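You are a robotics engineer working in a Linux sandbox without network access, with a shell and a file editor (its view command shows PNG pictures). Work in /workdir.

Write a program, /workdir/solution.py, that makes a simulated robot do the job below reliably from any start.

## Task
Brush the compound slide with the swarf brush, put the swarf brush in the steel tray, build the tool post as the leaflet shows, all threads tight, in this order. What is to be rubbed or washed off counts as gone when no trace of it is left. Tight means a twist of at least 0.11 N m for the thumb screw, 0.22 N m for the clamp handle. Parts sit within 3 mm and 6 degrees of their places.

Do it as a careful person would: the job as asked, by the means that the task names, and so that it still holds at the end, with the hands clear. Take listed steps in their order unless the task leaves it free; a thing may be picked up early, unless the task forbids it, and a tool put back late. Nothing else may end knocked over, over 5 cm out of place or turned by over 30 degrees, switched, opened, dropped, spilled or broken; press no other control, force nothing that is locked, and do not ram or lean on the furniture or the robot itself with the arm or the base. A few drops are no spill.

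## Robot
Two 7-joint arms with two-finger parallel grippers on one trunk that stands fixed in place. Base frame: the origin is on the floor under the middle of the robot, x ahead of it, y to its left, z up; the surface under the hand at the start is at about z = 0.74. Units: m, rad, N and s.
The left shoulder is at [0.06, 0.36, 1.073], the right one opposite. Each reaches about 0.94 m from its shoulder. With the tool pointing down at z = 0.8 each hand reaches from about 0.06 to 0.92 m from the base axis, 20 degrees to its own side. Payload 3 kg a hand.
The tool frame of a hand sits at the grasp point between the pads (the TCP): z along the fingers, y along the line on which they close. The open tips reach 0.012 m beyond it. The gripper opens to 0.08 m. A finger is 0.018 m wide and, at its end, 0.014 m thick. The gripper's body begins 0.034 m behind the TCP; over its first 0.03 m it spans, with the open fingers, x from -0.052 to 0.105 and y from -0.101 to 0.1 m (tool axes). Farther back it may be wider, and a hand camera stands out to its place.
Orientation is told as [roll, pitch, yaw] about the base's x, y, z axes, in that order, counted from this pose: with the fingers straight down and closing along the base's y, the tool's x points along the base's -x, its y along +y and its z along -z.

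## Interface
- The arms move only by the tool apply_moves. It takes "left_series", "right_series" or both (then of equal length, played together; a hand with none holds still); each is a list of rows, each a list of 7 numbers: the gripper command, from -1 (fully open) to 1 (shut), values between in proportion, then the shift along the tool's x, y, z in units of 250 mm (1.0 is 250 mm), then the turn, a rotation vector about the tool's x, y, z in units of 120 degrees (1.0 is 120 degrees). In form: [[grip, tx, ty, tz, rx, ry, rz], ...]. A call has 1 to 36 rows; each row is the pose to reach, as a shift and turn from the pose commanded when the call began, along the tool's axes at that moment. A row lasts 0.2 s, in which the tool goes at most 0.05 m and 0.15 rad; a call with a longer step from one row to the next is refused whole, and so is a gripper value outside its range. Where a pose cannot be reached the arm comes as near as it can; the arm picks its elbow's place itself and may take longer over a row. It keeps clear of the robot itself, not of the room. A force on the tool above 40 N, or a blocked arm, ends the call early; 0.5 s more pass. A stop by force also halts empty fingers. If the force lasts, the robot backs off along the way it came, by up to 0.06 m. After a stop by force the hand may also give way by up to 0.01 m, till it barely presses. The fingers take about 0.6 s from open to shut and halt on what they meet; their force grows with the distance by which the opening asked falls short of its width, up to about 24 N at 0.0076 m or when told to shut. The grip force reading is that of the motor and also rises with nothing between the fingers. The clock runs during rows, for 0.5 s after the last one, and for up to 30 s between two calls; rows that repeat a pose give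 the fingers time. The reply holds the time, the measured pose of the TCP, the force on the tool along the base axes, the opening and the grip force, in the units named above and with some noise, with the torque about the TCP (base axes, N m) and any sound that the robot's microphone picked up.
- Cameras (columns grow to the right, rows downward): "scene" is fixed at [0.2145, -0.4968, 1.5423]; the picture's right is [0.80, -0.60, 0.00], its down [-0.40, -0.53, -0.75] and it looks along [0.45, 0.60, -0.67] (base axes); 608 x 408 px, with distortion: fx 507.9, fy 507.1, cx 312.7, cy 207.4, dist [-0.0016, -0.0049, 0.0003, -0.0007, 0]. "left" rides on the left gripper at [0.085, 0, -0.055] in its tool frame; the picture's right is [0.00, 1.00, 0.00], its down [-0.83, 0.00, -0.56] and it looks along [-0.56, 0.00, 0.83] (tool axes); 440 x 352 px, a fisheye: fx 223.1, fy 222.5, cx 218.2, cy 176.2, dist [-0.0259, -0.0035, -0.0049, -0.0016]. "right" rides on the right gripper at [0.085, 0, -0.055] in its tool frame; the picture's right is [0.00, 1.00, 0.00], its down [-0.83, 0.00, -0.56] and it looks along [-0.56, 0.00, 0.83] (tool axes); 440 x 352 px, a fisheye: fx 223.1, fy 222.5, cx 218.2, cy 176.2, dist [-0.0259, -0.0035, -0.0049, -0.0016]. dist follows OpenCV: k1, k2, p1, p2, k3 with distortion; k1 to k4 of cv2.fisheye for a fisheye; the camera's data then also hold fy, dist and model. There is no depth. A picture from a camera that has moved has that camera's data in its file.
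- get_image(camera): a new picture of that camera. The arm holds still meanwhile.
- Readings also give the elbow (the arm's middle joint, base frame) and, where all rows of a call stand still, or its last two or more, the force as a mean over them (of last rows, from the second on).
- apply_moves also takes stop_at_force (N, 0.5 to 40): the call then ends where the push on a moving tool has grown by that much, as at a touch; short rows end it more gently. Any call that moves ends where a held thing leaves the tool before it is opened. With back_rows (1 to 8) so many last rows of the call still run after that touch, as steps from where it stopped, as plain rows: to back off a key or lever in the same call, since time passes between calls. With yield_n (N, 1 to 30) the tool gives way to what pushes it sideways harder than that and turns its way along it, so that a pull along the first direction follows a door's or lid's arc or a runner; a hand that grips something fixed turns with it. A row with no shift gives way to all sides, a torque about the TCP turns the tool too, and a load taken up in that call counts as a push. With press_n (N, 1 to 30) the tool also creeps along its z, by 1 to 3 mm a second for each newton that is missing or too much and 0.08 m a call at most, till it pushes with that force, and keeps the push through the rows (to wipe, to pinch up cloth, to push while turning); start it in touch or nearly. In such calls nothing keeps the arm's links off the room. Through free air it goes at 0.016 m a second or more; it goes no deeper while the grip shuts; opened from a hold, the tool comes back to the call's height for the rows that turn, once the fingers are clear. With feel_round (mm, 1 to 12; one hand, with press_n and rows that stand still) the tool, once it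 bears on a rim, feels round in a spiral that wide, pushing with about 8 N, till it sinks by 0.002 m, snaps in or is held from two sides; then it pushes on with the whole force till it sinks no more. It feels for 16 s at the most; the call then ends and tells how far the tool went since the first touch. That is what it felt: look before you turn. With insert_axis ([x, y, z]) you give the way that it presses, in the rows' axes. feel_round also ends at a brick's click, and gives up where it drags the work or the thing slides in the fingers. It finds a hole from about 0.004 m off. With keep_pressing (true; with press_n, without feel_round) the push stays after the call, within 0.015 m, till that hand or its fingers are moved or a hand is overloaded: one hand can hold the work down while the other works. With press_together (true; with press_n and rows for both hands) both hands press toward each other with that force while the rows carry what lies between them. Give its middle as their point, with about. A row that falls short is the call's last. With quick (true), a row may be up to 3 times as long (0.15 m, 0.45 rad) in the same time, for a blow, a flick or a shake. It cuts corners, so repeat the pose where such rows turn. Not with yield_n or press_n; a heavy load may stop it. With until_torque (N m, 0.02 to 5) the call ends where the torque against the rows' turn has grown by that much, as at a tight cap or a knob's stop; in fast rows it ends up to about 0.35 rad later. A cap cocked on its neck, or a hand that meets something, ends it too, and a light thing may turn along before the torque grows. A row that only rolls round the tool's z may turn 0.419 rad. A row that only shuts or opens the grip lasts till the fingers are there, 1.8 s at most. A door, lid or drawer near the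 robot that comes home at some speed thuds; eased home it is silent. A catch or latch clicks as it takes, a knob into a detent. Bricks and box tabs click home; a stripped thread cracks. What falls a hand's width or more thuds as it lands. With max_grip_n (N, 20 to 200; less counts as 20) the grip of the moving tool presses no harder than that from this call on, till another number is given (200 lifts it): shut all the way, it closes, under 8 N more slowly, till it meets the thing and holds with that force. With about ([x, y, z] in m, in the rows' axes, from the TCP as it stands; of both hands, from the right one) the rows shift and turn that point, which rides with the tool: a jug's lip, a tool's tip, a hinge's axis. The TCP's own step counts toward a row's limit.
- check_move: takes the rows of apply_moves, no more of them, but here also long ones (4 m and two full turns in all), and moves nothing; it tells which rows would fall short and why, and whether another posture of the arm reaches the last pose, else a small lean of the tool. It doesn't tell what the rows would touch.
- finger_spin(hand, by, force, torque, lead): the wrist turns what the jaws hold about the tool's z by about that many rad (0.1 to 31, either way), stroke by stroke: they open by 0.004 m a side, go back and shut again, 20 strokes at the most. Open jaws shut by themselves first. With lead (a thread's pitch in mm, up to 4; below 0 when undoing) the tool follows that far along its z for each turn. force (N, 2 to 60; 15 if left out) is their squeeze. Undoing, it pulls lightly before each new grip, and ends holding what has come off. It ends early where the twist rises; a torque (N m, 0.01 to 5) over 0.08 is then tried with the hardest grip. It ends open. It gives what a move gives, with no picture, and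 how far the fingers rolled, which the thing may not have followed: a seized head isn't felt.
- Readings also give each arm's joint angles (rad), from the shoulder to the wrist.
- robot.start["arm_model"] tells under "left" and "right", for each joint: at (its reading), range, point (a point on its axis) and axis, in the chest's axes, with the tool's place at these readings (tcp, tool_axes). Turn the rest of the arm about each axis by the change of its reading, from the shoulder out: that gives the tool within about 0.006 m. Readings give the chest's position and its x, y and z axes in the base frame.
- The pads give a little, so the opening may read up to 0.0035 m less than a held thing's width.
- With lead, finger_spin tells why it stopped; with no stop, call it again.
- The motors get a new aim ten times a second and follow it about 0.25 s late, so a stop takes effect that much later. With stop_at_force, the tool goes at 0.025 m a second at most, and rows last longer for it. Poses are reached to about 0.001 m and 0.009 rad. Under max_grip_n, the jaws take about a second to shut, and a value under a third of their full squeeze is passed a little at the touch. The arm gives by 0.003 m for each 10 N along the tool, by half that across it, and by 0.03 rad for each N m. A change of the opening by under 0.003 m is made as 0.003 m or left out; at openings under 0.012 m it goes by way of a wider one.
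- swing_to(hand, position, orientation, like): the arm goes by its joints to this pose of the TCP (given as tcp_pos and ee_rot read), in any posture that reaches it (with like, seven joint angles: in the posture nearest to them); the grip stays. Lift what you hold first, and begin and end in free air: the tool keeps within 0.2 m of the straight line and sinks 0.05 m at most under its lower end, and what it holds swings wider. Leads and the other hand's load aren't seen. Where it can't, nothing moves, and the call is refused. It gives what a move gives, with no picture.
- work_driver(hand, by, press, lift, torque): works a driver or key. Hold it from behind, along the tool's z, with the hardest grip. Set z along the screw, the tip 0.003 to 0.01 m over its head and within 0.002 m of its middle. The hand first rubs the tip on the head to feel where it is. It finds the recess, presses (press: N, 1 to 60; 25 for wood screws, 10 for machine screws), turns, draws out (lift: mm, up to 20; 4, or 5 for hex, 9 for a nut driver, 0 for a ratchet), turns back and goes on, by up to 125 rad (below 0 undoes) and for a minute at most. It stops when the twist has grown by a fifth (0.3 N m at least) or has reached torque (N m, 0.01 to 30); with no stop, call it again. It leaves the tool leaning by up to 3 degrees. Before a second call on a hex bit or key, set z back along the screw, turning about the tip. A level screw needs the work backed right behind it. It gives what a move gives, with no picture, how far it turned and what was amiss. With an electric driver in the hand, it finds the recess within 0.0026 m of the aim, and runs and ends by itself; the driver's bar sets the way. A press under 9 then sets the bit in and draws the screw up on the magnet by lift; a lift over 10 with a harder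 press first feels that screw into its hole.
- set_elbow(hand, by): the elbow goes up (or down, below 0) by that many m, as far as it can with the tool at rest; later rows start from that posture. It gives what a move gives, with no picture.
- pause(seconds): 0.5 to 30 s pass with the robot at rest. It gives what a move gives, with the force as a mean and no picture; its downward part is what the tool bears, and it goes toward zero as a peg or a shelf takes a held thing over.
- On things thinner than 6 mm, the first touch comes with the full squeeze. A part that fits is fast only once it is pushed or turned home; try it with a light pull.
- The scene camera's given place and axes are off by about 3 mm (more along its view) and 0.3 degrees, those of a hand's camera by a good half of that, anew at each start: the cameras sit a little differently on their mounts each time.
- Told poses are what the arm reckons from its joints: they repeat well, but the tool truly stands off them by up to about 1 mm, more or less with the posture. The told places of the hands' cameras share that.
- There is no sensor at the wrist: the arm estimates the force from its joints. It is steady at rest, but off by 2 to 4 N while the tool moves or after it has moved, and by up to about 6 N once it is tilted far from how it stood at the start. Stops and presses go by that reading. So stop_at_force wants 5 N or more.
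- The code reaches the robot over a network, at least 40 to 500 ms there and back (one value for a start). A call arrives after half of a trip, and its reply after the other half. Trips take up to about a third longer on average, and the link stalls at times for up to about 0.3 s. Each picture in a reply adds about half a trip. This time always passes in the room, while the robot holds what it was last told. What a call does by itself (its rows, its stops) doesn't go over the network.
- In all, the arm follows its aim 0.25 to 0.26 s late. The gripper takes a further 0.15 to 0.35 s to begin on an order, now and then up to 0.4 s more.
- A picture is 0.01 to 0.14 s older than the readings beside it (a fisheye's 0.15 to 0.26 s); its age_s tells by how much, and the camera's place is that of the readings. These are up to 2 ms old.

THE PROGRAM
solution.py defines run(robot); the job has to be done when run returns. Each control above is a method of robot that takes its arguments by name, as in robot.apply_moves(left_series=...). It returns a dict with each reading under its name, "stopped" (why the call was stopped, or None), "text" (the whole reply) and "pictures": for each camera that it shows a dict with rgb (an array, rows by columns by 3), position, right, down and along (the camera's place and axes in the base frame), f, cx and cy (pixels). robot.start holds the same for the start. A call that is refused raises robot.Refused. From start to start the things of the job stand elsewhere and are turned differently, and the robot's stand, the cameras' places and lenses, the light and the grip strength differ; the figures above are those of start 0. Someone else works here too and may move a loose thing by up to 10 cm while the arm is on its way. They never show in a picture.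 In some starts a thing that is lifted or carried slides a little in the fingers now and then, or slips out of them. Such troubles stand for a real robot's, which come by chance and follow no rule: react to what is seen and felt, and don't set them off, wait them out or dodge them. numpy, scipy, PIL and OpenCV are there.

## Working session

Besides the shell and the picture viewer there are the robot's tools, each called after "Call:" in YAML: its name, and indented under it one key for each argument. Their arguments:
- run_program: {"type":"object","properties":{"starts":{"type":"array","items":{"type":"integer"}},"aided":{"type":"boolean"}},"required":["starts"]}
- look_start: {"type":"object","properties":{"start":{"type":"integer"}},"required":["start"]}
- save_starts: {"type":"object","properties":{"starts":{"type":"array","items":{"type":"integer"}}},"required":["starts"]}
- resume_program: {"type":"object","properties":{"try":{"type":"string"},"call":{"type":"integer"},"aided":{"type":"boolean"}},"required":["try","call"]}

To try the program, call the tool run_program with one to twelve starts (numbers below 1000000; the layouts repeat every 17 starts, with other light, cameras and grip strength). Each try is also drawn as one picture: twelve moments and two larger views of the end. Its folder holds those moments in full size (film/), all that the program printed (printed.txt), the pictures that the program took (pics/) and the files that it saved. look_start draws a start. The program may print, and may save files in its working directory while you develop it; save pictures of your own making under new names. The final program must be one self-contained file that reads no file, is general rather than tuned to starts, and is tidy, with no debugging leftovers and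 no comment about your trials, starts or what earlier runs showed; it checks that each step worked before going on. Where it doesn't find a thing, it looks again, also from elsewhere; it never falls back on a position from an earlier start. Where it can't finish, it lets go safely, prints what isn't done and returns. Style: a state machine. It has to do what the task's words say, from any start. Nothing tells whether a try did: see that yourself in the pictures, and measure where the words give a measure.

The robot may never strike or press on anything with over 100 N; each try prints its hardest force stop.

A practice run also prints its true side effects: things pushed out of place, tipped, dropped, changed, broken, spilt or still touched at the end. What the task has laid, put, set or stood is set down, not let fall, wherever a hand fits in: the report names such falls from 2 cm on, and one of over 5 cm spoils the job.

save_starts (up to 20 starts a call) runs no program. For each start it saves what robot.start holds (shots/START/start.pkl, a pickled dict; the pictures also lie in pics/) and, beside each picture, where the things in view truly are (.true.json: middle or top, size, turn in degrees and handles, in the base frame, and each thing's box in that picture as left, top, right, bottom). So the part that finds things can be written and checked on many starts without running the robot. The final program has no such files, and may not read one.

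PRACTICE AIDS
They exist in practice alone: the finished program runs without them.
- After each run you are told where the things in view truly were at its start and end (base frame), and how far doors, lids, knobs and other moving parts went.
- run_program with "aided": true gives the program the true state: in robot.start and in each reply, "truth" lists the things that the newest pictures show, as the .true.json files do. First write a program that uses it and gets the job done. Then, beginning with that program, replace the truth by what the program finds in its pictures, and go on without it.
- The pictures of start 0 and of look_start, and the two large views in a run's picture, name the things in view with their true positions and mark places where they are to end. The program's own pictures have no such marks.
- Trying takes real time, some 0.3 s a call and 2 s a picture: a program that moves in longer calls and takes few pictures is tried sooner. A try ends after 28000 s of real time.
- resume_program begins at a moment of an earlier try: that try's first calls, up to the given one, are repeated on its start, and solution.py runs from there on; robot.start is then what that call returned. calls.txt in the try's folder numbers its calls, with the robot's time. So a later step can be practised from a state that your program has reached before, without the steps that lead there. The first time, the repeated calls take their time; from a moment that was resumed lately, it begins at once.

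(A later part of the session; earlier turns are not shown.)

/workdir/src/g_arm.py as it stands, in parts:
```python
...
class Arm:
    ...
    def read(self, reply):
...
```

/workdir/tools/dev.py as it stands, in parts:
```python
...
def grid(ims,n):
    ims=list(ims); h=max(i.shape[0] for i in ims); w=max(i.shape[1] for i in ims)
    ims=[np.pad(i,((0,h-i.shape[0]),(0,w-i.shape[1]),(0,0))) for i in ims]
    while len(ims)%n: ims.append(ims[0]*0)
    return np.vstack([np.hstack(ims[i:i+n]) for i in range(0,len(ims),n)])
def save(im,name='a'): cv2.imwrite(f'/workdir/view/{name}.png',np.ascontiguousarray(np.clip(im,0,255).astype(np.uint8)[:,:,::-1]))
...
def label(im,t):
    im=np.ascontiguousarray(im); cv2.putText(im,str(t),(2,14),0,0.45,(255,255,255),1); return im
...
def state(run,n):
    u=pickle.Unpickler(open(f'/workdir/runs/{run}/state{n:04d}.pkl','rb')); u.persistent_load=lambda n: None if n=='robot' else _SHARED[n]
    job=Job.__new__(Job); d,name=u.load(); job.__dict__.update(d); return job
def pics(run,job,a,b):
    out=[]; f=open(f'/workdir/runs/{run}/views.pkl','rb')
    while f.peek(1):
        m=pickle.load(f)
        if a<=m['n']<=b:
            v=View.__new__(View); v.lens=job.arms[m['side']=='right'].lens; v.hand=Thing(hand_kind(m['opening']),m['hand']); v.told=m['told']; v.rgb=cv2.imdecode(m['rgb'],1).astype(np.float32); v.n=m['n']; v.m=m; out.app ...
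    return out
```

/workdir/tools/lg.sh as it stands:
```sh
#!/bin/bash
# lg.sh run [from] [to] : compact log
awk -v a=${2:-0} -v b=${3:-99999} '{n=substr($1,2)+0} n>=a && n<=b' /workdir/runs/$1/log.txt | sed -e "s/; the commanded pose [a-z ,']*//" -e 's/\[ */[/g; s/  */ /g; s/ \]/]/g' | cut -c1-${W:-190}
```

View /workdir/runs/023_start0/sw.png

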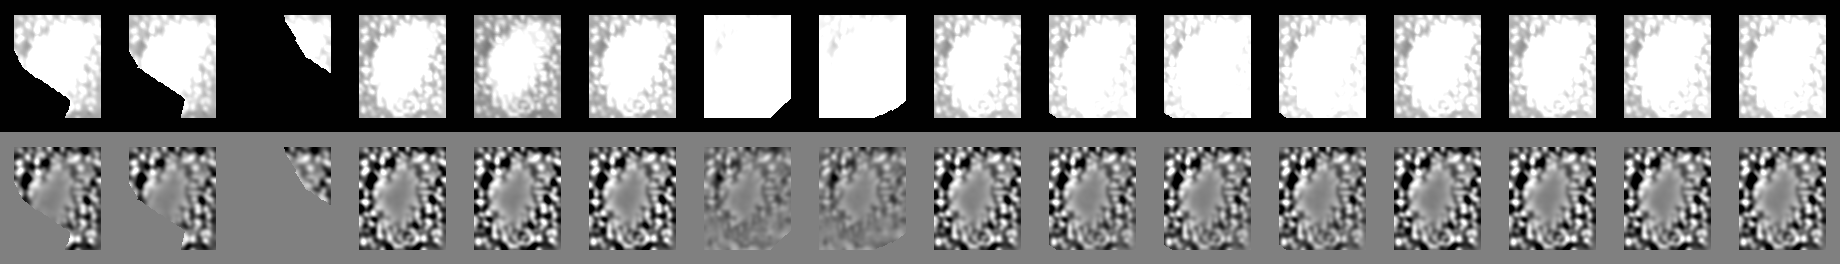

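```bash
cd /workdir && tools/lg.sh 023_start0 60 100 | grep  "truth swarf\|hold\|left"; echo; for r in 1 3; do tools/lg.sh 023_start$r | awk '/==== BRUSH/{p=1} /==== STOW/{p=0} p' | grep "pick\|drop\|truth swarf\|hold\|left\|SETB\|grip" | head -36; echo; done
```

```text
[61 150s] truth swarf brush err [0.6 1.6 0.6] tilt 0/1 yaw -91/-90.0 z 0.768 
[61 150s] pick swarf brush left cost 0.76 at pick 0.01 flaw 0.17 arrival 0.55 tilt 5.05 grasp [-14.78 0. 8.97] [0.09 0. -1.] 24.0 37.1
[68 162s] hold swarf brush 0.5 [-0.19 -0.14 -0.56 0.08 0.44 0.23] opening 23.2
[68 162s] truth swarf brush err [1.3 1.5 1.] tilt 1/1 yaw -91/-90.0 z 0.788 
[70 167s] hold swarf brush 0.47 [0.28 0.01 -0.08 0.02 0.01 0.15] opening 23.2
[70 167s] truth swarf brush err [-0.1 0.9 1.6] tilt 27/26 yaw -16/-14.0 z 0.856 
[72 170s] hold swarf brush 0.45 [0.21 -0.07 0.05 0.04 0.19 -0.09] opening 23.2
[72 170s] truth swarf brush err [-0.4 0.6 1.6] tilt 27/26 yaw -16/-14.0 z 0.899 
[79 190s] hold swarf brush 0.46 [0.08 0.01 -0.99 0.01 -4.11 -0.38] opening 23.2
[79 190s] truth swarf brush err [-1.3 1. 2.3] tilt 23/22 yaw -15/-14.0 z 0.901 
[79 190s] swarf left [0.99 0.99 0.95 0.95] deeper 0
[86 210s] hold swarf brush 0.52 [0.18 0.05 -1.44 0.03 -5.2 -0.38] opening 23.2
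[86 210s] truth swarf brush err [-0.8 1.1 2.7] tilt 22/21 yaw -15/-14.0 z 0.925 
[86 210s] swarf left [0.96 0.95 0. 0.99] deeper 2
[89 217s] !! None left hand out of reach, approached as far as the arm can: row 7 (row 7: the arm is stretched; short by 0.008 m and 0.0 rad)
[89 217s] SETBACK the left arm was held up: out of reach
[92 224s] hold swarf brush 0.48 [0.44 0.03 0.98 0.02 -6.11 -0.13] opening 23.2
[92 224s] truth swarf brush err [-3.2 -0.9 0.4] tilt 6/8 yaw 15/15.0 z 0.787 
[94 227s] hold swarf brush 0.48 [0.34 0.01 0.74 -0.01 -3.2 0.04] opening 23.2
[94 227s] truth swarf brush err [-3.7 -1.1 -0.8] tilt 3/2 yaw 15/15.0 z 0.79 

[56 141s] pick swarf brush left cost 0.81 at pick 0.01 flaw 0.17 arrival 0.55 tilt 4.97 grasp [-14.78 0. 8.97] [0.09 0. -1.] 24.0 37.1
[63 153s] truth swarf brush err [0.7 4.9 1.7] tilt 1/1 yaw -90/-90.0 z 0.768 
[63 153s] pick swarf brush left cost 0.78 at pick 0.02 flaw 0.17 arrival 0.55 tilt 5.56 grasp [-14.78 0. 8.97] [0.09 0. -1.] 24.0 37.1
[68 164s] grip swarf brush 23.0 for 24.0 [0.1 -0.1 0.7]
[70 166s] hold swarf brush 0.46 [0.05 -0.06 1.07 0.01 -1.72 0.17] opening 23.0
[70 166s] truth swarf brush err [1.1 3.7 -0.6] tilt 3/0 yaw -90/-90.0 z 0.788 
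[70 166s] drop goal 0.62 [688.35 94.33 820.76] tilt 23.72 run 0 lift 0
[72 171s] hold swarf brush 0.39 [-1.35 -0.03 -0.03 -0.01 -0.75 -0.06] opening 23.0
[72 171s] truth swarf brush err [-0.8 2. 0.5] tilt 26/29 yaw -15/-16.0 z 0.857 
[74 175s] hold swarf brush 0.39 [-0.65 -0.01 -0.74 0.04 4.31 0.05] opening 23.0
[74 175s] truth swarf brush err [0.4 1.1 2.5] tilt 30/29 yaw -15/-15.0 z 0.899 
[81 195s] hold swarf brush 0.5 [0.08 -0.03 -0.85 -0. -6.59 0.04] opening 17.0
[81 195s] truth swarf brush err [-1.9 2.7 2.6] tilt 20/21 yaw -15/-15.0 z 0.892 
[81 195s] swarf left [0.9 0.78 0.69 0.8] deeper 0
[88 215s] hold swarf brush 0.42 [-1.04 0.05 0.33 -0.02 -0.18 0.06] opening 17.0
[88 215s] truth swarf brush err [-0.4 1.9 1.7] tilt 27/28 yaw -15/-15.0 z 0.924 
[88 215s] swarf left [0.09 0.13 0. 0.07] deeper 2
[95 234s] hold swarf brush 0.42 [-0.43 0.07 -0.31 -0.01 0.53 -0.07] opening 17.0
[95 234s] truth swarf brush err [0.4 1.2 1.8] tilt 28/28 yaw -14/-14.0 z 0.925 
[95 234s] swarf left [0.03 0.14 0. 0.07] deeper 2

[31 64s] pick swarf brush left cost 1.61 at pick 0.19 flaw 0.29 arrival 0.99 tilt 19.68 grasp [-18.1 0. 11.28] [0.34 0. -0.94] 24.0 37.1
[40 110s] truth swarf brush err [1.2 4.3 1.4] tilt 0/1 yaw -91/-90.0 z 0.768 
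[40 110s] pick swarf brush left cost 1.5 at pick 0.2 flaw 0.29 arrival 0.99 tilt 20.02 grasp [-18.1 0. 11.28] [0.34 0. -0.94] 24.0 37.1
[45 120s] grip swarf brush 17.3 for 24.0 [-1.1 -0.3 1.7]
[46 122s] SETBACK the swarf brush is not between the fingers as meant
[77 186s] truth swarf brush err [0.1 1.3 0.6] tilt 1/1 yaw -92/-92.0 z 0.768 
[77 186s] pick swarf brush left cost 2.07 at pick 0.2 flaw 0.57 arrival 1.15 tilt 20.04 grasp [-17.59 0. 9.87] [0.34 0. -0.94] 24.0 37.1
[86 216s] truth swarf brush err [0.7 3.3 0.9] tilt 1/1 yaw -92/-92.0 z 0.768 
[86 216s] pick swarf brush left cost 1.93 at pick 0.2 flaw 0.57 arrival 1.15 tilt 20.2 grasp [-17.59 0. 9.87] [0.34 0. -0.94] 24.0 37.1
[91 226s] grip swarf brush 22.7 for 24.0 [-0.8 0.1 2.1]
[93 228s] hold swarf brush 0.42 [0.54 -0.01 -0.85 -0.01 0.5 -0.09] opening 22.7
[93 228s] truth swarf brush err [1.1 4.5 1.5] tilt 1/0 yaw -92/-91.0 z 0.791 
[93 228s] drop goal 0.57 [688.52 -55.61 820.79] tilt 6.51 run 0 lift 0
[95 233s] hold swarf brush 0.4 [0.1 -0.01 0.23 -0.14 0.53 -0.35] opening 22.7
[95 233s] truth swarf brush err [-1.7 2.1 3.4] tilt 28/27 yaw -15/-14.0 z 0.854 
[97 237s] hold swarf brush 0.46 [0.2 -0.08 0.33 0.07 0.04 0.12] opening 22.7
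[97 237s] truth swarf brush err [-2.3 1.7 2.8] tilt 28/27 yaw -15/-14.0 z 0.898 
[104 257s] hold swarf brush 0.37 [-0.6 -0.01 -1.42 -0.08 -0.77 -0.28] opening 17.0
[104 257s] truth swarf brush err [-2. 1.2 7.2] tilt 26/19 yaw -15/-16.0 z 0.894 
[104 257s] swarf left [0.98 1. 0.99 1.01] deeper 0
[111 277s] hold swarf brush 0.39 [0.19 -0.02 0.02 -0.03 0.22 -0.18] opening 17.0
[111 277s] truth swarf brush err [-2.8 1.7 7.6] tilt 27/20 yaw -15/-16.0 z 0.893 
[111 277s] swarf left [1. 1.01 0.98 1.01] deeper 2
[118 298s] hold swarf brush 0.4 [0.93 -0.02 -1.03 0.02 0.28 0.03] opening 17.0
[118 298s] truth swarf brush err [-3.3 1.2 8.7] tilt 28/20 yaw -15/-17.0 z 0.894 
[118 298s] swarf left [0.98 0.99 0.98 0.98] deeper 4
[125 318s] hold swarf brush 0.36 [-0.47 -0.01 0.13 -0.02 -0.1 -0.17] opening 17.0
[125 318s] truth swarf brush err [-2.6 1.4 8.1] tilt 27/18 yaw -15/-17.0 z 0.892 
[125 318s] swarf left [-0.03 0.09 0.01 0.11] deeper 6
[132 338s] hold swarf brush 0.37 [0.53 -0.01 -1.1 0.11 -0.1 0.21] opening 17.0
[132 338s] truth swarf brush err [-3. 1.5 9.2] tilt 27/19 yaw -15/-17.0 z 0.892 
[132 338s] swarf left [-0.01 0.1 0.01 0.11] deeper 6
```

```bash
cd /workdir && W=150 tools/lg.sh 023_start1 95 | grep -v "calibr" | awk '/==== SURVEY/{s=1; print} /found/{s=0} !s' | head -150
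```

```text
[95 234s] hold swarf brush 0.42 [-0.43 0.07 -0.31 -0.01 0.53 -0.07] opening 17.0
[95 234s] truth swarf brush err [0.4 1.2 1.8] tilt 28/28 yaw -14/-14.0 z 0.925 
[95 234s] confirm compound slide 0.7 0.62 [-0.01 0.1 0. -0. -0. 0.25]
[95 234s] truth compound slide err [-0.4 2.1 0.2] tilt 0/0 yaw 91/-90.0 z 0.803 
[95 234s] swarf left [0.03 0.14 0. 0.07] deeper 2
[95 234s] ==== STOW index pin real 263s
[95 234s] drop goal 0.33 [745.23 438.02 765.99] tilt 0.59 run 0 lift 0
[97 240s] hold swarf brush 0.42 [-0.21 -0. -2.42 -0.03 -4.48 -0.] opening 17.0
[97 240s] truth swarf brush err [-0.9 1.4 2.] tilt 4/4 yaw 0/0.0 z 0.787 
[97 240s] confirm tray 0.44 -0.96 [-0.24 0.2 -0. -0. -0. -0.15]
[97 240s] truth tray err [-0. 1.2 -0.] tilt 0/0 yaw -180/-90.0 z 0.764 
[97 240s] SETBACK the tray is no longer where it was
[97 240s] ==== RECOVER index pin real 269s
[98 242s] drop goal 0.14 [705.3 291.42 762.02] tilt 3.92 run 0 lift 0
[100 244s] hold swarf brush 0.35 [0.11 0.01 -1.02 -0.01 -3.36 0.13] opening 17.0
[100 244s] truth swarf brush err [-0.3 1.8 1.4] tilt 4/8 yaw -0/0.0 z 0.774 
[103 250s] sank stopped in row 7 ( [-0.1 0.58 4.64] [-1.4 1.6 2.4] 16.8
[105 253s] ==== SURVEY index pin real 288s
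[135 313s] found 15 missing []
[135 313s] ==== STOW index pin real 336s
[135 313s] pick swarf brush left cost 0.8 at pick 0.01 flaw 0.41 arrival 0.31 tilt 5.0 grasp [-13.22 0. 8.97] [-0.09 0. -1.] 24.0 37.1
[144 343s] confirm swarf brush 0.5 0.69 [-1.3 -0.08 0. 0. -0. -0.1]
[144 343s] truth swarf brush err [-2.2 1.8 0.] tilt 0/1 yaw 1/1.0 z 0.762 
[144 343s] pick swarf brush left cost 0.77 at pick 0.01 flaw 0.41 arrival 0.31 tilt 5.0 grasp [-13.22 0. 8.97] [-0.09 0. -1.] 24.0 37.1
[149 353s] grip swarf brush 23.0 for 24.0 [2. 0.4 -0.4]
[151 355s] hold swarf brush 0.49 [-0.14 -0.06 0.75 -0.01 -1.83 0.29] opening 23.0
[151 355s] truth swarf brush err [-2.4 1. -1.2] tilt 2/0 yaw 1/0.0 z 0.781 
[151 355s] drop goal 0.37 [745.2 438.19 766.] tilt 6.83 run 0 lift 0
[153 358s] hold swarf brush 0.52 [-0.01 0.03 -0.48 -0.01 0.15 0.09] opening 23.0
[153 358s] truth swarf brush err [-2.2 1.2 -1.3] tilt 0/2 yaw -0/-1.0 z 0.791 
[153 358s] confirm tray 0.55 0.5 [-0.24 0.43 0. 0. 0. 0.52]
[153 358s] truth tray err [-0. 1.6 0.] tilt 0/0 yaw -180/-90.0 z 0.764 
[156 364s] sank stopped in row 10 [0.96 0.67 -0.66] [0.5 0.8 0.7] 23.0
[160 370s] confirm swarf brush 0.52 0.88 [0.48 -0.27 -0. 0. -0. -1.08]
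[160 370s] truth swarf brush err [-2.6 1.7 -0.] tilt 0/0 yaw -1/0.0 z 0.766 
[160 370s] ==== FIT index pin real 379s
[160 370s] pick index pin left cost 8.25 at pick 2.49 flaw 2.26 arrival 3.19 tilt 20.0 grasp [4.1 0. 16.28] [-0.34 0. -0.94] 8.0 21.1
[168 390s] confirm index pin 0.63 0.58 [0.14 1.03 0. 0. -0. 0.01]
[168 390s] truth index pin err [0.4 0.4 0.5] tilt 0/0 yaw -157/-174.0 z 0.765 
[168 390s] pick index pin left cost 7.88 at pick 2.4 flaw 2.26 arrival 3.19 tilt 20.0 grasp [4.1 0. 16.28] [-0.34 0. -0.94] 8.0 21.1
[173 402s] grip index pin 6.7 for 8.0 [1.4 0. -0.5]
[175 404s] hold index pin 0.49 [-0.58 0.01 -0.26 -0.02 -2.24 -0.01] opening 6.7
[175 404s] truth index pin err [-0.1 0.9 0.1] tilt 2/0 yaw 158/-173.0 z 0.785 
[175 404s] drop goal 4.86 [789.16 116.4 778.96] tilt 22.27 run 0 lift 2
[177 410s] hold index pin 0.82 [-0.32 -0.04 -0.18 0.02 -1.22 0.] opening 6.7
[177 410s] truth index pin err [1.2 0.6 -0.] tilt 1/2 yaw -90/-61.0 z 0.86 
[177 410s] confirm compound slide 0.73 0.91 [0.32 0.26 -0. 0. 0. 0.06]
[177 410s] truth compound slide err [0.4 1.7 0.2] tilt 0/0 yaw 90/-90.0 z 0.803 
[180 419s] sank stopped in row 16 [-0.18 0.04 1.38] [0.3 -0.8 0.5] 6.7
[184 425s] seat index pin 0.84 -0.15 [-0.09 0.01 -0.19 -0.01 -0.07 -0.]
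[184 425s] truth index pin err [0.4 0.7 -0.2] tilt 0/0 yaw -90/-60.0 z 0.779 
[184 425s] ==== FIT centre sleeve real 427s
[184 425s] pick centre sleeve right cost 1.36 at pick 0.44 flaw 0.07 arrival 0.84 tilt 30.0 grasp [2.75 0. 19.76] [-0.5 0. -0.87] 20.0 33.1
[192 445s] confirm centre sleeve 0.71 0.8 [0.26 -0.19 0. -0. 0. 0.]
[192 445s] truth centre sleeve err [-0.3 -0.6 -0.5] tilt 0/0 yaw -13/-140.0 z 0.776 
[192 445s] pick centre sleeve right cost 1.37 at pick 0.44 flaw 0.07 arrival 0.84 tilt 30.0 grasp [2.75 0. 19.76] [-0.5 0. -0.87] 20.0 33.1
[197 456s] grip centre sleeve 19.3 for 20.0 [-0.3 -0.5 1.7]
[199 458s] hold centre sleeve 0.76 [0.32 -0.1 -0.2 0.1 -0.19 0.06] opening 19.3
[199 458s] truth centre sleeve err [-0.1 -0.4 -0.2] tilt 0/0 yaw 47/-140.0 z 0.796 
[199 458s] drop goal 1.11 [770.53 135.7 801.47] tilt 30.22 run 0 lift 0
[201 466s] hold centre sleeve 0.75 [0.29 -0.08 -0.17 0.09 0.59 0.05] opening 19.3
[201 466s] truth centre sleeve err [0.6 -0.1 0.4] tilt 0/0 yaw -150/23.0 z 0.885 
[201 466s] confirm compound slide 0.86 0.88 [-0.56 -0.88 -0. 0. 0. -0.14]
[201 466s] truth compound slide err [-0.3 0.8 0.2] tilt 0/0 yaw 90/-90.0 z 0.803 
[205 482s] sank stopped in row 21 [0.53 0.33 0.75] [-0.7 0.7 1.] 19.3
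[209 488s] seat centre sleeve 0.7 0.21 [-0.08 0.15 0.2 -0.25 -0.34 -0.]
[209 488s] truth centre sleeve err [-0.1 -0. -0.3] tilt 0/0 yaw -150/23.0 z 0.802 
[209 488s] ==== FIT tool turret real 494s
[209 488s] pick tool turret left cost 0.18 at pick 0.0 flaw 0.08 arrival 0.0 tilt 0.0 grasp [-0. 0. 22.5] [0. 0. -1.] 58.0 71.1
[218 510s] confirm tool turret 0.71 0.66 [0.28 -0.31 0. 0. 0. 0.16]
[218 510s] truth tool turret err [0.7 0.6 0.] tilt 0/0 yaw 87/-3.0 z 0.776 
[218 510s] pick tool turret left cost 0.09 at pick 0.0 flaw 0.08 arrival 0.0 tilt 0.0 grasp [-0. 0. 22.5] [0. 0. -1.] 58.0 71.1
[223 521s] grip tool turret 57.5 for 58.0 [-2.6 0.7 -0.3]
[225 523s] hold tool turret 0.75 [-0.38 -0.05 -0.49 0.03 0.18 0.] opening 57.5
[225 523s] truth tool turret err [0.2 0.2 0.4] tilt 0/0 yaw -93/-3.0 z 0.796 
[225 523s] drop goal 0.0 [769.97 134.81 801.97] tilt 0.15 run 0 lift 0
[227 526s] hold tool turret 0.73 [0.3 -0.08 0.01 0.05 0.14 0.06] opening 57.5
[227 526s] truth tool turret err [1.4 0.8 0.5] tilt 0/0 yaw -91/-1.0 z 0.886 
[227 526s] confirm compound slide 0.65 0.69 [0.94 1.72 0. 0. 0. 0.44]
[227 526s] truth compound slide err [1.1 2.5 0.2] tilt 0/0 yaw 90/-90.0 z 0.803 
[231 542s] sank stopped in row 18 [0.03 -0.15 0.64] [-0.8 -1.7 -5.2] 57.5
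[235 547s] seat tool turret 0.78 0.64 [0.15 -0.06 0.61 -0.08 0.24 0.02]
[235 547s] truth tool turret err [1.1 0.5 0.6] tilt 0/0 yaw -90/0.0 z 0.802 
[235 547s] ==== FIT red tool real 561s
[235 547s] pick red tool left cost 3.96 at pick 2.0 flaw 0.23 arrival 1.59 tilt 4.94 grasp [44.05 0. 11.95] [-0.09 0. -1.] 12.0 25.1
[242 561s] confirm red tool 0.72 0.84 [0.42 0.79 0.78 -0.08 0.01 -0.26]
[242 561s] truth red tool err [0.4 0.6 0.8] tilt 0/0 yaw 180/90.0 z 0.768 
[242 561s] pick red tool left cost 3.74 at pick 1.9 flaw 0.23 arrival 1.59 tilt 4.93 grasp [44.05 0. 11.95] [-0.09 0. -1.] 12.0 25.1
[247 571s] grip red tool 11.5 for 12.0 [0. 1.5 2.]
[249 573s] hold red tool 0.78 [-0.09 0.24 0.04 -0.02 0.73 0.19] opening 11.5
[249 573s] truth red tool err [-0.1 0.4 0.7] tilt 0/0 yaw 179/89.0 z 0.788 
[249 573s] drop goal 1.55 [770.96 158.97 798.56] tilt 4.5 run 0 lift 0
[252 582s] hold red tool 0.82 [-0.4 -0.2 1.61 0.01 -2.1 -0.12] opening 11.5
[252 582s] truth red tool err [0.1 1.3 0.4] tilt 2/2 yaw 0/-90.0 z 0.842 
[252 582s] confirm tool turret 0.76 0.3 [-0.52 0.52 -0. 0. -0. -0.02]
[252 582s] truth tool turret err [0.5 1. 0.6] tilt 0/0 yaw -90/0.0 z 0.802 
[256 590s] slid in None [-0.27 -0.53 2.11] [1.6 3.1 -2.6]
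[257 592s] sank stopped in row 5 ( [-0.47 -0.43 0.41] [1.5 2.5 -0.5] 11.5
[261 598s] seat red tool 0.74 0.74 [-0.43 -0.45 0.08 0. -0.09 -0.35]
[261 598s] truth red tool err [0. 1. 0.6] tilt 0/0 yaw -0/-90.0 z 0.798 
[261 598s] ==== FIT blue tool real 614s
[261 598s] pick blue tool left cost 0.38 at pick 0.0 flaw 0.03 arrival 0.3 tilt 0.0 grasp [43. 0. 5.5] [0. 0. -1.] 12.0 25.1
[268 610s] confirm blue tool 0.8 0.83 [-0.43 0.5 0.72 0.1 0.1 -0.1]
[268 610s] truth blue tool err [-0.4 1.5 1.3] tilt 0/0 yaw -12/-102.0 z 0.768 
[268 610s] pick blue tool left cost 0.34 at pick 0.0 flaw 0.03 arrival 0.3 tilt 0.14 grasp [43. 0. 5.5] [0. 0. -1.] 12.0 25.1
[273 620s] grip blue tool 11.7 for 12.0 [0. 2.1 -1.]
[274 621s] !! stopped in row 6 (left hand): the held thing left the tool6 (left hand): the held thing left the tool; the commanded pose is now the mea
[274 621s] SETBACK the left arm was held up: stopped in row 6 (left hand): the held thing left the tool
[274 621s] ==== RECOVER blue tool real 635s
[275 623s] ==== SURVEY blue tool real 636s
[305 684s] found 15 missing []
[305 684s] ==== FIT blue tool real 682s
[305 684s] pick blue tool left cost 0.39 at pick 0.0 flaw 0.06 arrival 0.3 tilt 0.09 grasp [43. 0. 5.5] [0. 0. -1.] 12.0 25.1
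[314 712s] confirm blue tool 0.81 0.83 [-0.72 0.75 -0.25 0.06 -0.01 -0.06]
[314 712s] truth blue tool err [0.5 2.2 0.8] tilt 0/0 yaw -12/-102.0 z 0.768 
[314 712s] pick blue tool left cost 0.38 at pick 0.0 flaw 0.06 arrival 0.3 tilt 0.15 grasp [43. 0. 5.5] [0. 0. -1.] 12.0 25.1
[319 722s] grip blue tool 11.7 for 12.0 [0.9 0.1 -0.4]
[321 724s] hold blue tool 0.84 [0.02 0.26 -0.08 0.01 0.15 0.33] opening 11.7
[321 724s] truth blue tool err [0.5 1.2 0.3] tilt 0/0 yaw -12/-102.0 z 0.788 
[321 724s] drop goal 0.58 [770.29 113.62 798.59] tilt 0.39 run 0 lift 0
[324 733s] hold blue tool 0.83 [0.12 -0.03 0.12 -0.01 -0.31 -0.02] opening 11.7
[324 733s] truth blue tool err [0.9 0.9 0.2] tilt 1/0 yaw 180/90.0 z 0.844 
[324 733s] confirm tool turret 0.69 0.2 [0.15 0.43 0. 0. -0. 0.58]
[324 733s] truth tool turret err [0.6 0.6 0.6] tilt 0/0 yaw -90/0.0 z 0.802 
[328 741s] slid in None [0.16 -0.45 1.92] [0.7 -0.5 -2.5]
[329 743s] sank stopped in row 6 ( [0.36 -1.05 -0.08] [1.2 0.4 -0.3] 11.7
[333 748s] seat blue tool 0.66 0.88 [0.03 -0.73 0.03 0. 0.11 0.27]
[333 748s] truth blue tool err [0.7 0.3 0.6] tilt 0/0 yaw -179/90.0 z 0.798 
[333 748s] ==== FIT thumb screw real 741s
[333 748s] pick thumb screw left cost 15.44 at pick 1.78 flaw 4.71 arrival inf tilt 60.0 grasp [-10.39 0. -25.] [0.87 0. 0.5] 7.5 20.6
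[340 766s] confirm thumb screw 0.75 0.6 [0.59 -0.75 -0. 0. 0. -0.01]
[340 766s] truth thumb screw err [0. 0.2 -0.6] tilt 180/180 yaw 176/149.0 z 0.761 
[340 766s] pick thumb screw left cost 15.27 at pick 1.78 flaw 4.71 arrival inf tilt 60.0 grasp [-10.39 0. -25.] [0.87 0. 0.5] 7.5 20.6
[345 778s] grip thumb screw 6.2 for 7.5 [2.2 -1.5 -0.1]
[347 780s] hold thumb screw 0.64 [0.04 0.05 0.55 -0. 0.3 0.04] opening 6.2
[347 780s] truth thumb screw err [0.7 -0.2 -0.3] tilt 179/179 yaw 41/149.0 z 0.79 
[347 780s] drop stop 10.13 [712.8 -112.59 764.63] tilt 40.08 run 0 lift 2
[349 787s] hold thumb screw 0.61 [0.64 -0.02 0.92 -0.01 1.16 -0.04] opening 6.2
[349 787s] truth thumb screw err [2.1 0.9 -0.1] tilt 82/80 yaw -15/-108.0 z 0.775 
[352 793s] sank stopped in row 9 ( [-0.13 -0.21 0.29] [1.6 -0.5 1.3] 6.2
[354 796s] pick thumb screw right cost 4.16 at pick 0.2 flaw 1.7 arrival 2.15 tilt 20.23 grasp [-9.09 0. 5.25] [0.87 0. -0.5] 18.0 31.1
[362 814s] confirm thumb screw 0.67 0.7 [-1.12 3.89 -0.03 -0.33 0.05 5.02]
[362 814s] truth thumb screw err [0.1 -0.1 0.] tilt 80/80 yaw -12/-110.0 z 0.762 
[362 814s] pick thumb screw right cost 3.08 at pick 0.2 flaw 0.7 arrival 2.16 tilt 20.2 grasp [-7.79 0. 4.5] [0.87 0. -0.5] 18.0 31.1
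[367 824s] grip thumb screw 16.6 for 18.0 [0.2 -0.4 0.]
[369 826s] hold thumb screw 0.74 [0.43 0.11 0.54 -0.11 -0.01 0.14] opening 16.6
[369 826s] truth thumb screw err [-0.3 -0.2 -0.3] tilt 80/80 yaw -13/-111.0 z 0.782 
[369 826s] drop goal 2.4 [793.36 114.2 845.2] tilt 59.9 run 0 lift 0
[371 833s] hold thumb screw 0.63 [-0.12 -0.06 -0.57 0.03 -1.06 -0.03] opening 16.6
[371 833s] truth thumb screw err [-0.3 0.2 -0.8] tilt 1/1 yaw 75/-61.0 z 0.861 
```

```bash
cd /workdir && W=170 tools/lg.sh 023_start1 371 560 | grep -v "calibr" | awk '/==== SURVEY/{s=1; print} /found/{s=0} !s' | head -90
```

```text
[371 833s] hold thumb screw 0.63 [-0.12 -0.06 -0.57 0.03 -1.06 -0.03] opening 16.6
[371 833s] truth thumb screw err [-0.3 0.2 -0.8] tilt 1/1 yaw 75/-61.0 z 0.861 
[371 833s] confirm tool turret 0.63 0.16 [-0.13 -1.7 -0.03 0.01 -0. 0.23]
[371 833s] truth tool turret err [0.4 -1.1 0.5] tilt 0/0 yaw -89/0.0 z 0.802 
[374 841s] sank stopped in row 19 [-0.53 0.18 -0.49] [1.5 2.9 -1.4] 16.6
[378 847s] seat thumb screw 0.61 0.08 [-0.15 0.01 -0.86 0.15 0.32 -0.]
[378 847s] truth thumb screw err [0. -0.4 -0.7] tilt 1/0 yaw 76/-61.0 z 0.83 
[378 847s] ==== TIGHTEN thumb screw real 843s
[384 866s] grip thumb screw 17.0 for 18.0 [0.3 2.9 1.3]
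[386 870s] stroke thumb screw 0 90 torque -0.23 -0.26 -0.22 force [-2.7 1.4 0.7] [0.7 0.9 -0.7] None 
[388 875s] grip thumb screw 17.0 for 18.0 [0.8 1.6 0.4]
[390 878s] stroke thumb screw 90 90 torque -0.27 -0.28 -0.39 force [-0.3 -0.1 1.6] [0.2 0.5 0.] None 
[392 884s] grip thumb screw 16.6 for 18.0 [-0.1 1. -0.6]
[394 888s] stroke thumb screw 180 90 torque -0.19 -0.27 -0.29 force [1. -2.5 -0.5] [0.4 0. -0.5] None 
[396 893s] grip thumb screw 16.6 for 18.0 [0.2 1.8 0.1]
[398 897s] stroke thumb screw 270 90 torque -0.22 -0.19 -0.23 force [0.9 -1.8 0.] [0.4 0.3 -0.2] None 
[400 902s] grip thumb screw 16.6 for 18.0 [0. 1. 0.1]
[402 906s] stroke thumb screw 360 90 torque -0.21 -0.13 -0.22 force [0.1 -2.1 -0.9] [0.6 0.6 -0.8] None 
[404 911s] grip thumb screw 16.8 for 18.0 [0.1 0.7 -0.3]
[406 915s] stroke thumb screw 450 90 torque -0.14 -0.18 -0.15 force [0.9 -0.7 -0.4] [0.7 -0.2 -0.7] None 
[408 920s] grip thumb screw 16.8 for 18.0 [-0.1 -0.3 -0.3]
[410 924s] stroke thumb screw 540 90 torque -0.19 -0.17 -0.12 force [-0.6 -1.8 -0.7] [0.2 0.1 -1.3] None 
[412 929s] grip thumb screw 16.8 for 18.0 [-0.7 0.1 -0.3]
[414 933s] stroke thumb screw 630 90 torque -0.38 -0.24 -0.2 force [-1.7 -1.5 -1.3] [-1. 0.1 -1.7] None 
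[416 938s] grip thumb screw 16.8 for 18.0 [0.7 0.4 0.8]
[418 942s] stroke thumb screw 720 90 torque -0.22 -0.16 -0.13 force [-2.3 1. 0.2] [0.7 1.2 -0.9] None 
[420 947s] grip thumb screw 16.8 for 18.0 [-1.4 0.5 -0.1]
[422 951s] stroke thumb screw 810 90 torque -0.18 -0.15 -0.14 force [0.3 1.4 -0.2] [0.7 1.5 -0.3] None 
[424 956s] grip thumb screw 16.8 for 18.0 [1.1 -0.2 -0.3]
[426 960s] stroke thumb screw 900 90 torque -0.12 -0.1 -0.11 force [-1.7 1.6 0.3] [0.5 0.5 -1.] None 
[428 965s] grip thumb screw 16.8 for 18.0 [1.3 0.4 -0.4]
[430 969s] stroke thumb screw 990 90 torque -0.21 -0.34 -0.35 force [-1. -1.4 -0.9] [-0.1 0.3 -0.3] None 
[432 974s] grip thumb screw 16.8 for 18.0 [0.7 0.9 -1.7]
[434 978s] stroke thumb screw 1080 90 torque -0.15 -0.16 -0.23 force [-1.8 1.2 0.4] [0.8 0.9 -0.2] None 
[436 983s] grip thumb screw 16.8 for 18.0 [0. 1. -1.]
[438 987s] stroke thumb screw 1170 90 torque -0.12 -0.3 -0.27 force [1.1 1.6 -1.1] [0.8 1.5 -1.1] None 
[440 992s] grip thumb screw 16.8 for 18.0 [0.1 0.2 -1.1]
[442 996s] stroke thumb screw 1260 90 torque -0.29 -0.2 -0.18 force [1.1 0.7 -0.4] [1.1 1.1 -0.2] None 
[444 1001s] grip thumb screw 16.8 for 18.0 [0.5 -0.2 -0.8]
[446 1005s] stroke thumb screw 1350 90 torque -0.26 -0.19 -0.17 force [0.7 -1.3 -1.2] [1.4 0.3 -1.] None 
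[448 1010s] grip thumb screw 16.8 for 18.0 [0.5 0.5 -1.6]
[450 1015s] stroke thumb screw 1440 90 torque -0.14 -0.03 -0.21 force [-5. -1. 1.5] [0.8 2.2 0.5] None 
[452 1020s] grip thumb screw 16.8 for 18.0 [2.7 -1.2 -0.9]
[454 1024s] stroke thumb screw 1530 90 torque -0.1 -0.02 -0.19 force [-4.2 -3.3 -1.6] [0.4 0.6 -1.9] None 
[456 1030s] grip thumb screw 16.8 for 18.0 [3.3 -1.4 -2.]
[458 1034s] stroke thumb screw 1620 90 torque -0.16 -0.17 -0.34 force [-5.5 -3. 1.7] [1.5 -0.2 0.] None 
[460 1039s] grip thumb screw 16.8 for 18.0 [2. -1.1 1.4]
[462 1043s] stroke thumb screw 1710 90 torque -0.14 0.03 -0.16 force [-7.2 -2.5 1.1] [0.6 0.9 -1.] None 
[464 1048s] grip thumb screw 16.8 for 18.0 [2. -1.1 1.]
[466 1052s] stroke thumb screw 1800 90 torque -0.05 0.03 -0.1 force [-4.5 -1.9 0.] [0.2 2.1 -0.4] None 
[468 1058s] grip thumb screw 16.8 for 18.0 [3.4 -2.8 -0.2]
[470 1062s] stroke thumb screw 1890 90 torque -0.17 -0.14 -0.25 force [-6.3 -1.7 1.] [0.4 0.9 -0.4] None 
[472 1067s] grip thumb screw 16.8 for 18.0 [3.9 -2.2 0.]
[474 1072s] stroke thumb screw 1980 90 torque -0.14 -0.1 -0.2 force [-3.1 -3. 0.5] [0.8 0.9 -0.4] None 
[476 1076s] grip thumb screw 16.8 for 18.0 [2.3 -1.2 -0.5]
[478 1081s] stroke thumb screw 2070 90 torque -0.14 -0.17 -0.26 force [-3.6 -4.1 1.3] [1.1 -0.3 0.9] None 
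[480 1086s] grip thumb screw 16.8 for 18.0 [1.7 -1.9 -0.3]
[482 1090s] stroke thumb screw 2160 90 torque -0.18 -0.21 -0.3 force [-3. -3.4 0.8] [1.1 1. -0.3] None 
[484 1096s] grip thumb screw 16.8 for 18.0 [1.1 -2. -0.1]
[486 1100s] stroke thumb screw 2250 90 torque -0.14 -0.15 -0.23 force [-4.9 -1.5 0.7] [0.2 0.9 -0.6] None 
[488 1103s] ==== FIT thumb screw real 1398s
[488 1103s] pick thumb screw right cost 3.27 at pick 0.63 flaw 0.82 arrival 1.66 tilt 28.21 grasp [-7.09 0. 5.54] [0.79 0. -0.62] 18.0 31.1
[496 1120s] confirm thumb screw 0.71 0.76 [-0.16 -0.66 0. 0.01 -0.02 -0.72]
[496 1120s] truth thumb screw err [-0.1 -0.6 -0.1] tilt 80/80 yaw -3/168.0 z 0.762 
[496 1120s] pick thumb screw right cost 3.14 at pick 0.63 flaw 0.82 arrival 1.66 tilt 28.21 grasp [-7.09 0. 5.54] [0.79 0. -0.62] 18.0 31.1
[501 1130s] grip thumb screw 16.8 for 18.0 [1.6 -0.1 -0.3]
[503 1133s] hold thumb screw 0.75 [0.27 0.02 0.14 -0.06 0.18 0.07] opening 16.8
[503 1133s] truth thumb screw err [-0.3 0.2 0.1] tilt 80/80 yaw -59/168.0 z 0.79 
[503 1133s] drop goal 1.71 [747.89 157.16 845.32] tilt 51.96 run 0 lift 0
[505 1138s] hold thumb screw 0.82 [-0.11 -0.05 -0.11 0.01 -0.89 0.01] opening 16.8
[505 1138s] truth thumb screw err [-0.6 0.3 -0.8] tilt 0/1 yaw 0/-169.0 z 0.859 
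[505 1138s] confirm tool turret 0.37 0.19 [-0.61 -0.16 -0.01 0. -0. -1.53]
[505 1138s] truth tool turret err [-1.2 -1.3 0.5] tilt 0/0 yaw -91/-5.0 z 0.802 
[505 1138s] SETBACK the tool turret is no longer where it was
[505 1138s] ==== RECOVER thumb screw real 1435s
[506 1141s] drop goal 2.07 [660.07 91.88 791.05] tilt 51.27 run 0 lift 0
[508 1146s] hold thumb screw 0.67 [0.7 -0.03 1.17 0.06 -0.51 -0.06] opening 16.6
[508 1146s] truth thumb screw err [-0.2 0.4 -0.3] tilt 1/0 yaw 45/-123.0 z 0.804 
[511 1153s] sank stopped in row 19 [-0.03 0.25 -0.43] [0.9 1.8 -0.1] 16.6
[513 1157s] ==== SURVEY thumb screw real 1466s
[543 1219s] found 15 missing []
[543 1219s] ==== FIT thumb screw real 1519s
[543 1219s] pick thumb screw left cost 0.1 at pick 0.0 flaw 0.09 arrival 0.0 tilt 0.0 grasp [-0. 0. 3.] [0. 0. -1.] 18.0 31.1
[550 1238s] confirm thumb screw 0.61 0.25 [-0.06 -0.42 -0. 0. 0. -0.18]
[550 1238s] truth thumb screw err [-0.5 0.3 0.1] tilt 0/0 yaw 45/-124.0 z 0.776 
[550 1238s] pick thumb screw left cost 0.1 at pick 0.0 flaw 0.09 arrival 0.0 tilt 0.0 grasp [-0. 0. 3.] [0. 0. -1.] 18.0 31.1
[555 1249s] grip thumb screw 16.8 for 18.0 [1. 1.8 1.6]
[557 1251s] hold thumb screw 0.65 [0.01 0.14 -0.95 -0.14 0.11 0.01] opening 16.8
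[557 1251s] truth thumb screw err [-0.2 0.7 1.4] tilt 0/0 yaw -165/-124.0 z 0.805 
[557 1251s] drop goal 0.07 [748.36 157.63 845.33] tilt 0.36 run 0 lift 0
```

```bash
cd /workdir && W=160 tools/lg.sh 023_start3 132 | grep -v "calibr" | awk '/==== SURVEY/{s=1; print} /found/{s=0} !s' | grep -v "truth tray\|truth swarf\|hold swarf\|truth compound\|pick " | awk '/FIT thumb/{p=1} p || /SETB|====|confirm tray|seat|sank|felt|confirm tool t/' | head -110
```

```text
[132 338s] ==== STOW index pin real 356s
[134 343s] confirm tray 0.39 -0.96 [-0. 0.42 -0. -0. -0. 0.21]
[134 343s] SETBACK the tray is no longer where it was
[134 343s] ==== RECOVER index pin real 361s
[140 354s] sank stopped in row 4 ( [1.19 -0.41 9.82] [0. 0.2 0.6] 17.0
[140 354s] SETBACK the swarf brush does not go down to its place
[140 354s] ==== RECOVER index pin real 374s
[146 364s] sank stopped in row 4 ( [0.29 -0.03 7.37] [-0.1 0.2 1.4] 17.0
[148 368s] ==== SURVEY index pin real 391s
[178 428s] ==== STOW index pin real 436s
[196 473s] confirm tray 0.54 -0.94 [-0.33 0.3 0. -0. 0. -0.27]
[196 473s] SETBACK the tray is no longer where it was
[196 473s] ==== RECOVER index pin real 468s
[202 485s] sank stopped in row 9 ( [0.81 0.12 -0.82] [-0.8 -0.1 1.6] 23.0
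[204 489s] ==== SURVEY index pin real 484s
[234 549s] ==== STOW index pin real 529s
[252 594s] confirm tray 0.5 -0.94 [-0.17 0.69 0. 0. 0. -0.4]
[252 594s] SETBACK the tray is no longer where it was
[252 594s] ==== RECOVER index pin real 559s
[258 606s] sank stopped in row 9 ( [-0.4 0.01 -0.66] [-0.1 -0.5 2.6] 23.0
[260 610s] ==== SURVEY index pin real 575s
[290 670s] ==== STOW index pin real 624s
[309 719s] confirm tray 0.56 0.18 [0.46 -0.2 0. -0. -0. 0.31]
[312 725s] sank stopped in row 9 ( [0.92 -0.77 0.36] [-0.9 0.2 0.3] 23.0
[316 731s] ==== FIT index pin real 669s
[337 781s] sank stopped in row 18 [0.09 0.2 -0.49] [0. 0.1 1.1] 6.1
[341 787s] seat index pin 0.61 0.1 [0.08 0.1 -0.23 -0.09 0.07 0.]
[341 787s] ==== FIT centre sleeve real 712s
[361 836s] sank stopped in row 21 [0.85 -0.22 -0.1] [1.4 -1.5 0.6] 19.2
[365 842s] seat centre sleeve 0.76 0.68 [0.14 0.18 -0.48 0.09 -0.28 -0.]
[365 842s] ==== FIT tool turret real 774s
[373 861s] confirm tool turret 0.8 0.72 [0.36 -0.03 -0. -0. 0. -0.03]
[386 895s] sank stopped in row 19 [-0.4 0.32 0.24] [1. -0.5 -3.1] 57.6
[390 901s] seat tool turret 0.81 0.47 [-0.29 0.57 0.34 -0.49 0.17 -0.27]
[390 901s] ==== FIT red tool real 848s
[408 941s] confirm tool turret 0.73 0.57 [-0.08 -0.35 -0.01 0.01 -0. 0.12]
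[413 952s] sank stopped in row 6 ( [0.67 0.12 -0.05] [-0.3 -0.7 0.1] 11.8
[417 957s] seat red tool 0.54 0.08 [0.6 -1.03 -0.09 0.08 0. -0.34]
[417 957s] ==== FIT blue tool real 906s
[435 997s] confirm tool turret 0.71 0.4 [0.59 0.72 -0. 0. -0. -0.54]
[440 1008s] sank stopped in row 6 ( [-0.21 0.91 -0.91] [-2.1 0.7 2.3] 11.8
[444 1014s] seat blue tool 0.56 0.51 [0.21 0.59 -0.03 0.11 0.04 -0.1]
[444 1014s] ==== FIT thumb screw real 964s
[452 1033s] confirm thumb screw 0.6 0.53 [0.22 -0.71 -0. 0.06 0.04 2.38]
[452 1033s] truth thumb screw err [-0.2 0.1 -0.] tilt 80/80 yaw 159/-21.0 z 0.762 
[457 1043s] grip thumb screw 16.6 for 18.0 [-0.4 -0.5 -0.9]
[459 1045s] hold thumb screw 0.57 [-0.06 -0. 0.94 0. 2.06 0.] opening 16.6
[459 1045s] truth thumb screw err [-0.2 0.6 -1.4] tilt 78/81 yaw 44/-20.0 z 0.791 
[459 1045s] drop goal 1.64 [748.29 -35.49 845.22] tilt 57.51 run 0 lift 0
[462 1054s] hold thumb screw 0.86 [-0.61 0.01 0.08 -0. -1.19 0.] opening 16.6
[462 1054s] truth thumb screw err [0.9 0.8 -0.3] tilt 2/3 yaw -136/-150.0 z 0.858 
[462 1054s] confirm tool turret 0.7 -0.19 [-0.6 -0.12 -0. 0. -0. 0.27]
[462 1054s] truth tool turret err [0.3 0.3 0.3] tilt 0/0 yaw 180/90.0 z 0.802 
[462 1054s] SETBACK the tool turret is no longer where it was
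[462 1054s] ==== RECOVER thumb screw real 1001s
[463 1056s] drop goal 1.85 [660.09 -13.74 791.09] tilt 59.15 run 0 lift 0
[465 1060s] hold thumb screw 0.71 [-0.29 0.09 0.15 -0. 1.53 0.01] opening 16.6
[465 1060s] truth thumb screw err [1.2 1.8 -0.8] tilt 1/2 yaw -120/-134.0 z 0.806 
[468 1066s] sank stopped in row 10 [0.11 0.14 14.6] [-1.5 1.4 0.4] 16.6
[470 1070s] sank stopped in row 5 ( [0.4 0.33 14.8] [-0.8 1.7 1.4] 16.6
[472 1074s] sank stopped in row 6 ( [-0.69 -0.36 14.7] [-1.5 1.6 1.3] 16.6
[474 1077s] sank stopped in row 5 ( [-0.49 -0.06 14.71] [-1.6 1.8 0.6] 16.6
[476 1083s] sank stopped in row 15 [0.91 0.43 -1.3] [-2. 2.5 2.2] 16.6
[478 1086s] ==== SURVEY thumb screw real 1053s
[508 1151s] found 15 missing []
[508 1151s] ==== FIT thumb screw real 1108s
[517 1182s] confirm thumb screw 0.62 0.24 [0.1 -1.23 -0. -0. -0. 0.09]
[517 1182s] truth thumb screw err [0.1 -0.2 0.1] tilt 0/0 yaw -120/-134.0 z 0.776 
[522 1192s] grip thumb screw 17.0 for 18.0 [0.5 -0.5 -0.8]
[524 1195s] hold thumb screw 0.73 [-0.22 0.02 -0.1 -0.05 -3.15 0.] opening 17.0
[524 1195s] truth thumb screw err [0.8 0.6 0.2] tilt 3/1 yaw 45/-134.0 z 0.805 
[524 1195s] drop goal 0.01 [747.88 -35.61 845.19] tilt 1.53 run 0 lift 0
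[526 1198s] hold thumb screw 0.61 [0.16 -0.01 0.25 -0.06 0.35 0.] opening 17.0
[526 1198s] truth thumb screw err [0.2 0.2 0.1] tilt 1/3 yaw 29/-150.0 z 0.858 
[526 1198s] confirm tool turret 0.62 0.35 [-0.76 -0.42 -0. 0. -0. 0.03]
[526 1198s] truth tool turret err [-0.2 -0.1 0.3] tilt 0/0 yaw 179/90.0 z 0.802 
[529 1204s] sank stopped in row 10 [1.15 0.45 13.37] [0.1 -1.2 0.5] 17.0
[531 1208s] sank stopped in row 5 ( [-0.75 -0.35 13.57] [0.6 -0.7 0.4] 17.0
[533 1212s] sank stopped in row 6 ( [0.44 -0.04 13.37] [1. -1.1 0.] 17.0
[535 1216s] sank stopped in row 7 ( [0.75 -0.25 13.47] [0.8 -1.4 0.2] 17.0
[537 1220s] sank stopped in row 6 ( [-0.56 0.85 13.57] [0.8 -1.1 0.3] 17.0
[539 1224s] sank stopped in row 6 ( [-0.26 -1.35 13.47] [0.1 -1.5 0.3] 17.0
[541 1227s] sank stopped in row 6 ( [-1.15 0.65 13.27] [0.4 -2.3 0.1] 17.0
[543 1231s] sank stopped in row 6 ( [1.64 0.05 12.87] [-0.4 -1.7 -0.1] 17.0
[545 1235s] sank stopped in row 6 ( [0.35 0.55 13.37] [-0.1 -2.4 -0.4] 17.0
[547 1239s] sank stopped in row 6 ( [-1.86 -0.85 13.37] [-0.9 -0.9 -1.5] 17.0
[549 1243s] sank stopped in row 6 ( [1.65 0.35 12.97] [-0.7 -0.9 -0.8] 17.0
[551 1246s] sank stopped in row 6 ( [-2.15 -1.55 13.37] [-0.1 -1.4 -1.5] 17.0
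[553 1250s] sank stopped in row 6 ( [-2.06 -0.35 12.27] [0.5 -1.1 -0.4] 17.0
[555 1254s] sank stopped in row 6 ( [2.85 0.55 12.57] [1. -1.4 0.8] 17.0
[557 1258s] sank stopped in row 7 ( [0.95 1.15 12.87] [1.3 -1.2 -0.7] 17.0
[559 1264s] sank stopped in row 15 [-3.45 -1.75 -2.53] [0.1 -1.1 -0.9] 17.0
[563 1269s] seat thumb screw 0.13 -0.24 [0.02 -0.05 -0.2 -0.05 -0.05 0.]
[563 1269s] truth thumb screw err [41.1 4.8 68.] tilt 0/80 yaw 29/-109.0 z 0.762 
[563 1269s] SETBACK the thumb screw does not sit in its place
[563 1269s] ==== RECOVER thumb screw real 1273s
[564 1272s] ==== SURVEY thumb screw real 1275s
[594 1334s] found 15 missing []
[594 1334s] ==== FIT thumb screw real 1336s
[603 1375s] confirm thumb screw 0.72 0.71 [-0.08 -0.24 -0. -0.11 -0. -1.72]
[603 1375s] truth thumb screw err [-0.6 0.4 0.] tilt 80/80 yaw 166/-49.0 z 0.762 
[608 1386s] grip thumb screw 18.6 for 18.0 [-3.9 1. 0.7]
[610 1388s] hold thumb screw 0.29 [0.27 -0.02 0.57 0.03 -0.58 -0.02] opening 18.6
[610 1388s] truth thumb screw err [0.1 -12.1 -1.1] tilt 80/83 yaw 138/-51.0 z 0.792 
[610 1388s] drop goal 0.7 [747.56 -35.75 845.18] tilt 36.59 run 0 lift 0
[612 1395s] hold thumb screw 0.4 [1.57 0.06 0.74 -0.05 6.27 0.03] opening 18.6
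[612 1395s] truth thumb screw err [-8.9 6.3 -6.2] tilt 6/44 yaw 44/-139.0 z 0.863 
[612 1395s] confirm tool turret 0.66 0.18 [-0.11 -0.25 -0.01 0.01 -0. 0.91]
[612 1395s] truth tool turret err [-0.8 -0.2 0.2] tilt 0/0 yaw 180/90.0 z 0.802 
[612 1395s] drop goal 1.1 [747.79 -36.37 845.17] tilt 42.87 run 0 lift 0
```

```bash
cd /workdir && export OMP_NUM_THREADS=1 && cat > /tmp/a1.py <<'EOF'
exec(open('/workdir/tools/dev.py').read())
ims=[]
for run,st,ns in (('023_start3',444,(134,462,526)),('023_start1',333,(371,505,559))):
    job=state(run,st)
    for n in ns:
        v=pics(run,job,n,n+1)[0]; ims.append(label(np.clip(255*(v.rgb/255)**0.7,0,255).astype(np.uint8),f'{run} {v.n}'))
save(grid(ims,3))
EOF
python3 /tmp/a1.py
```

```text
(no output)
```

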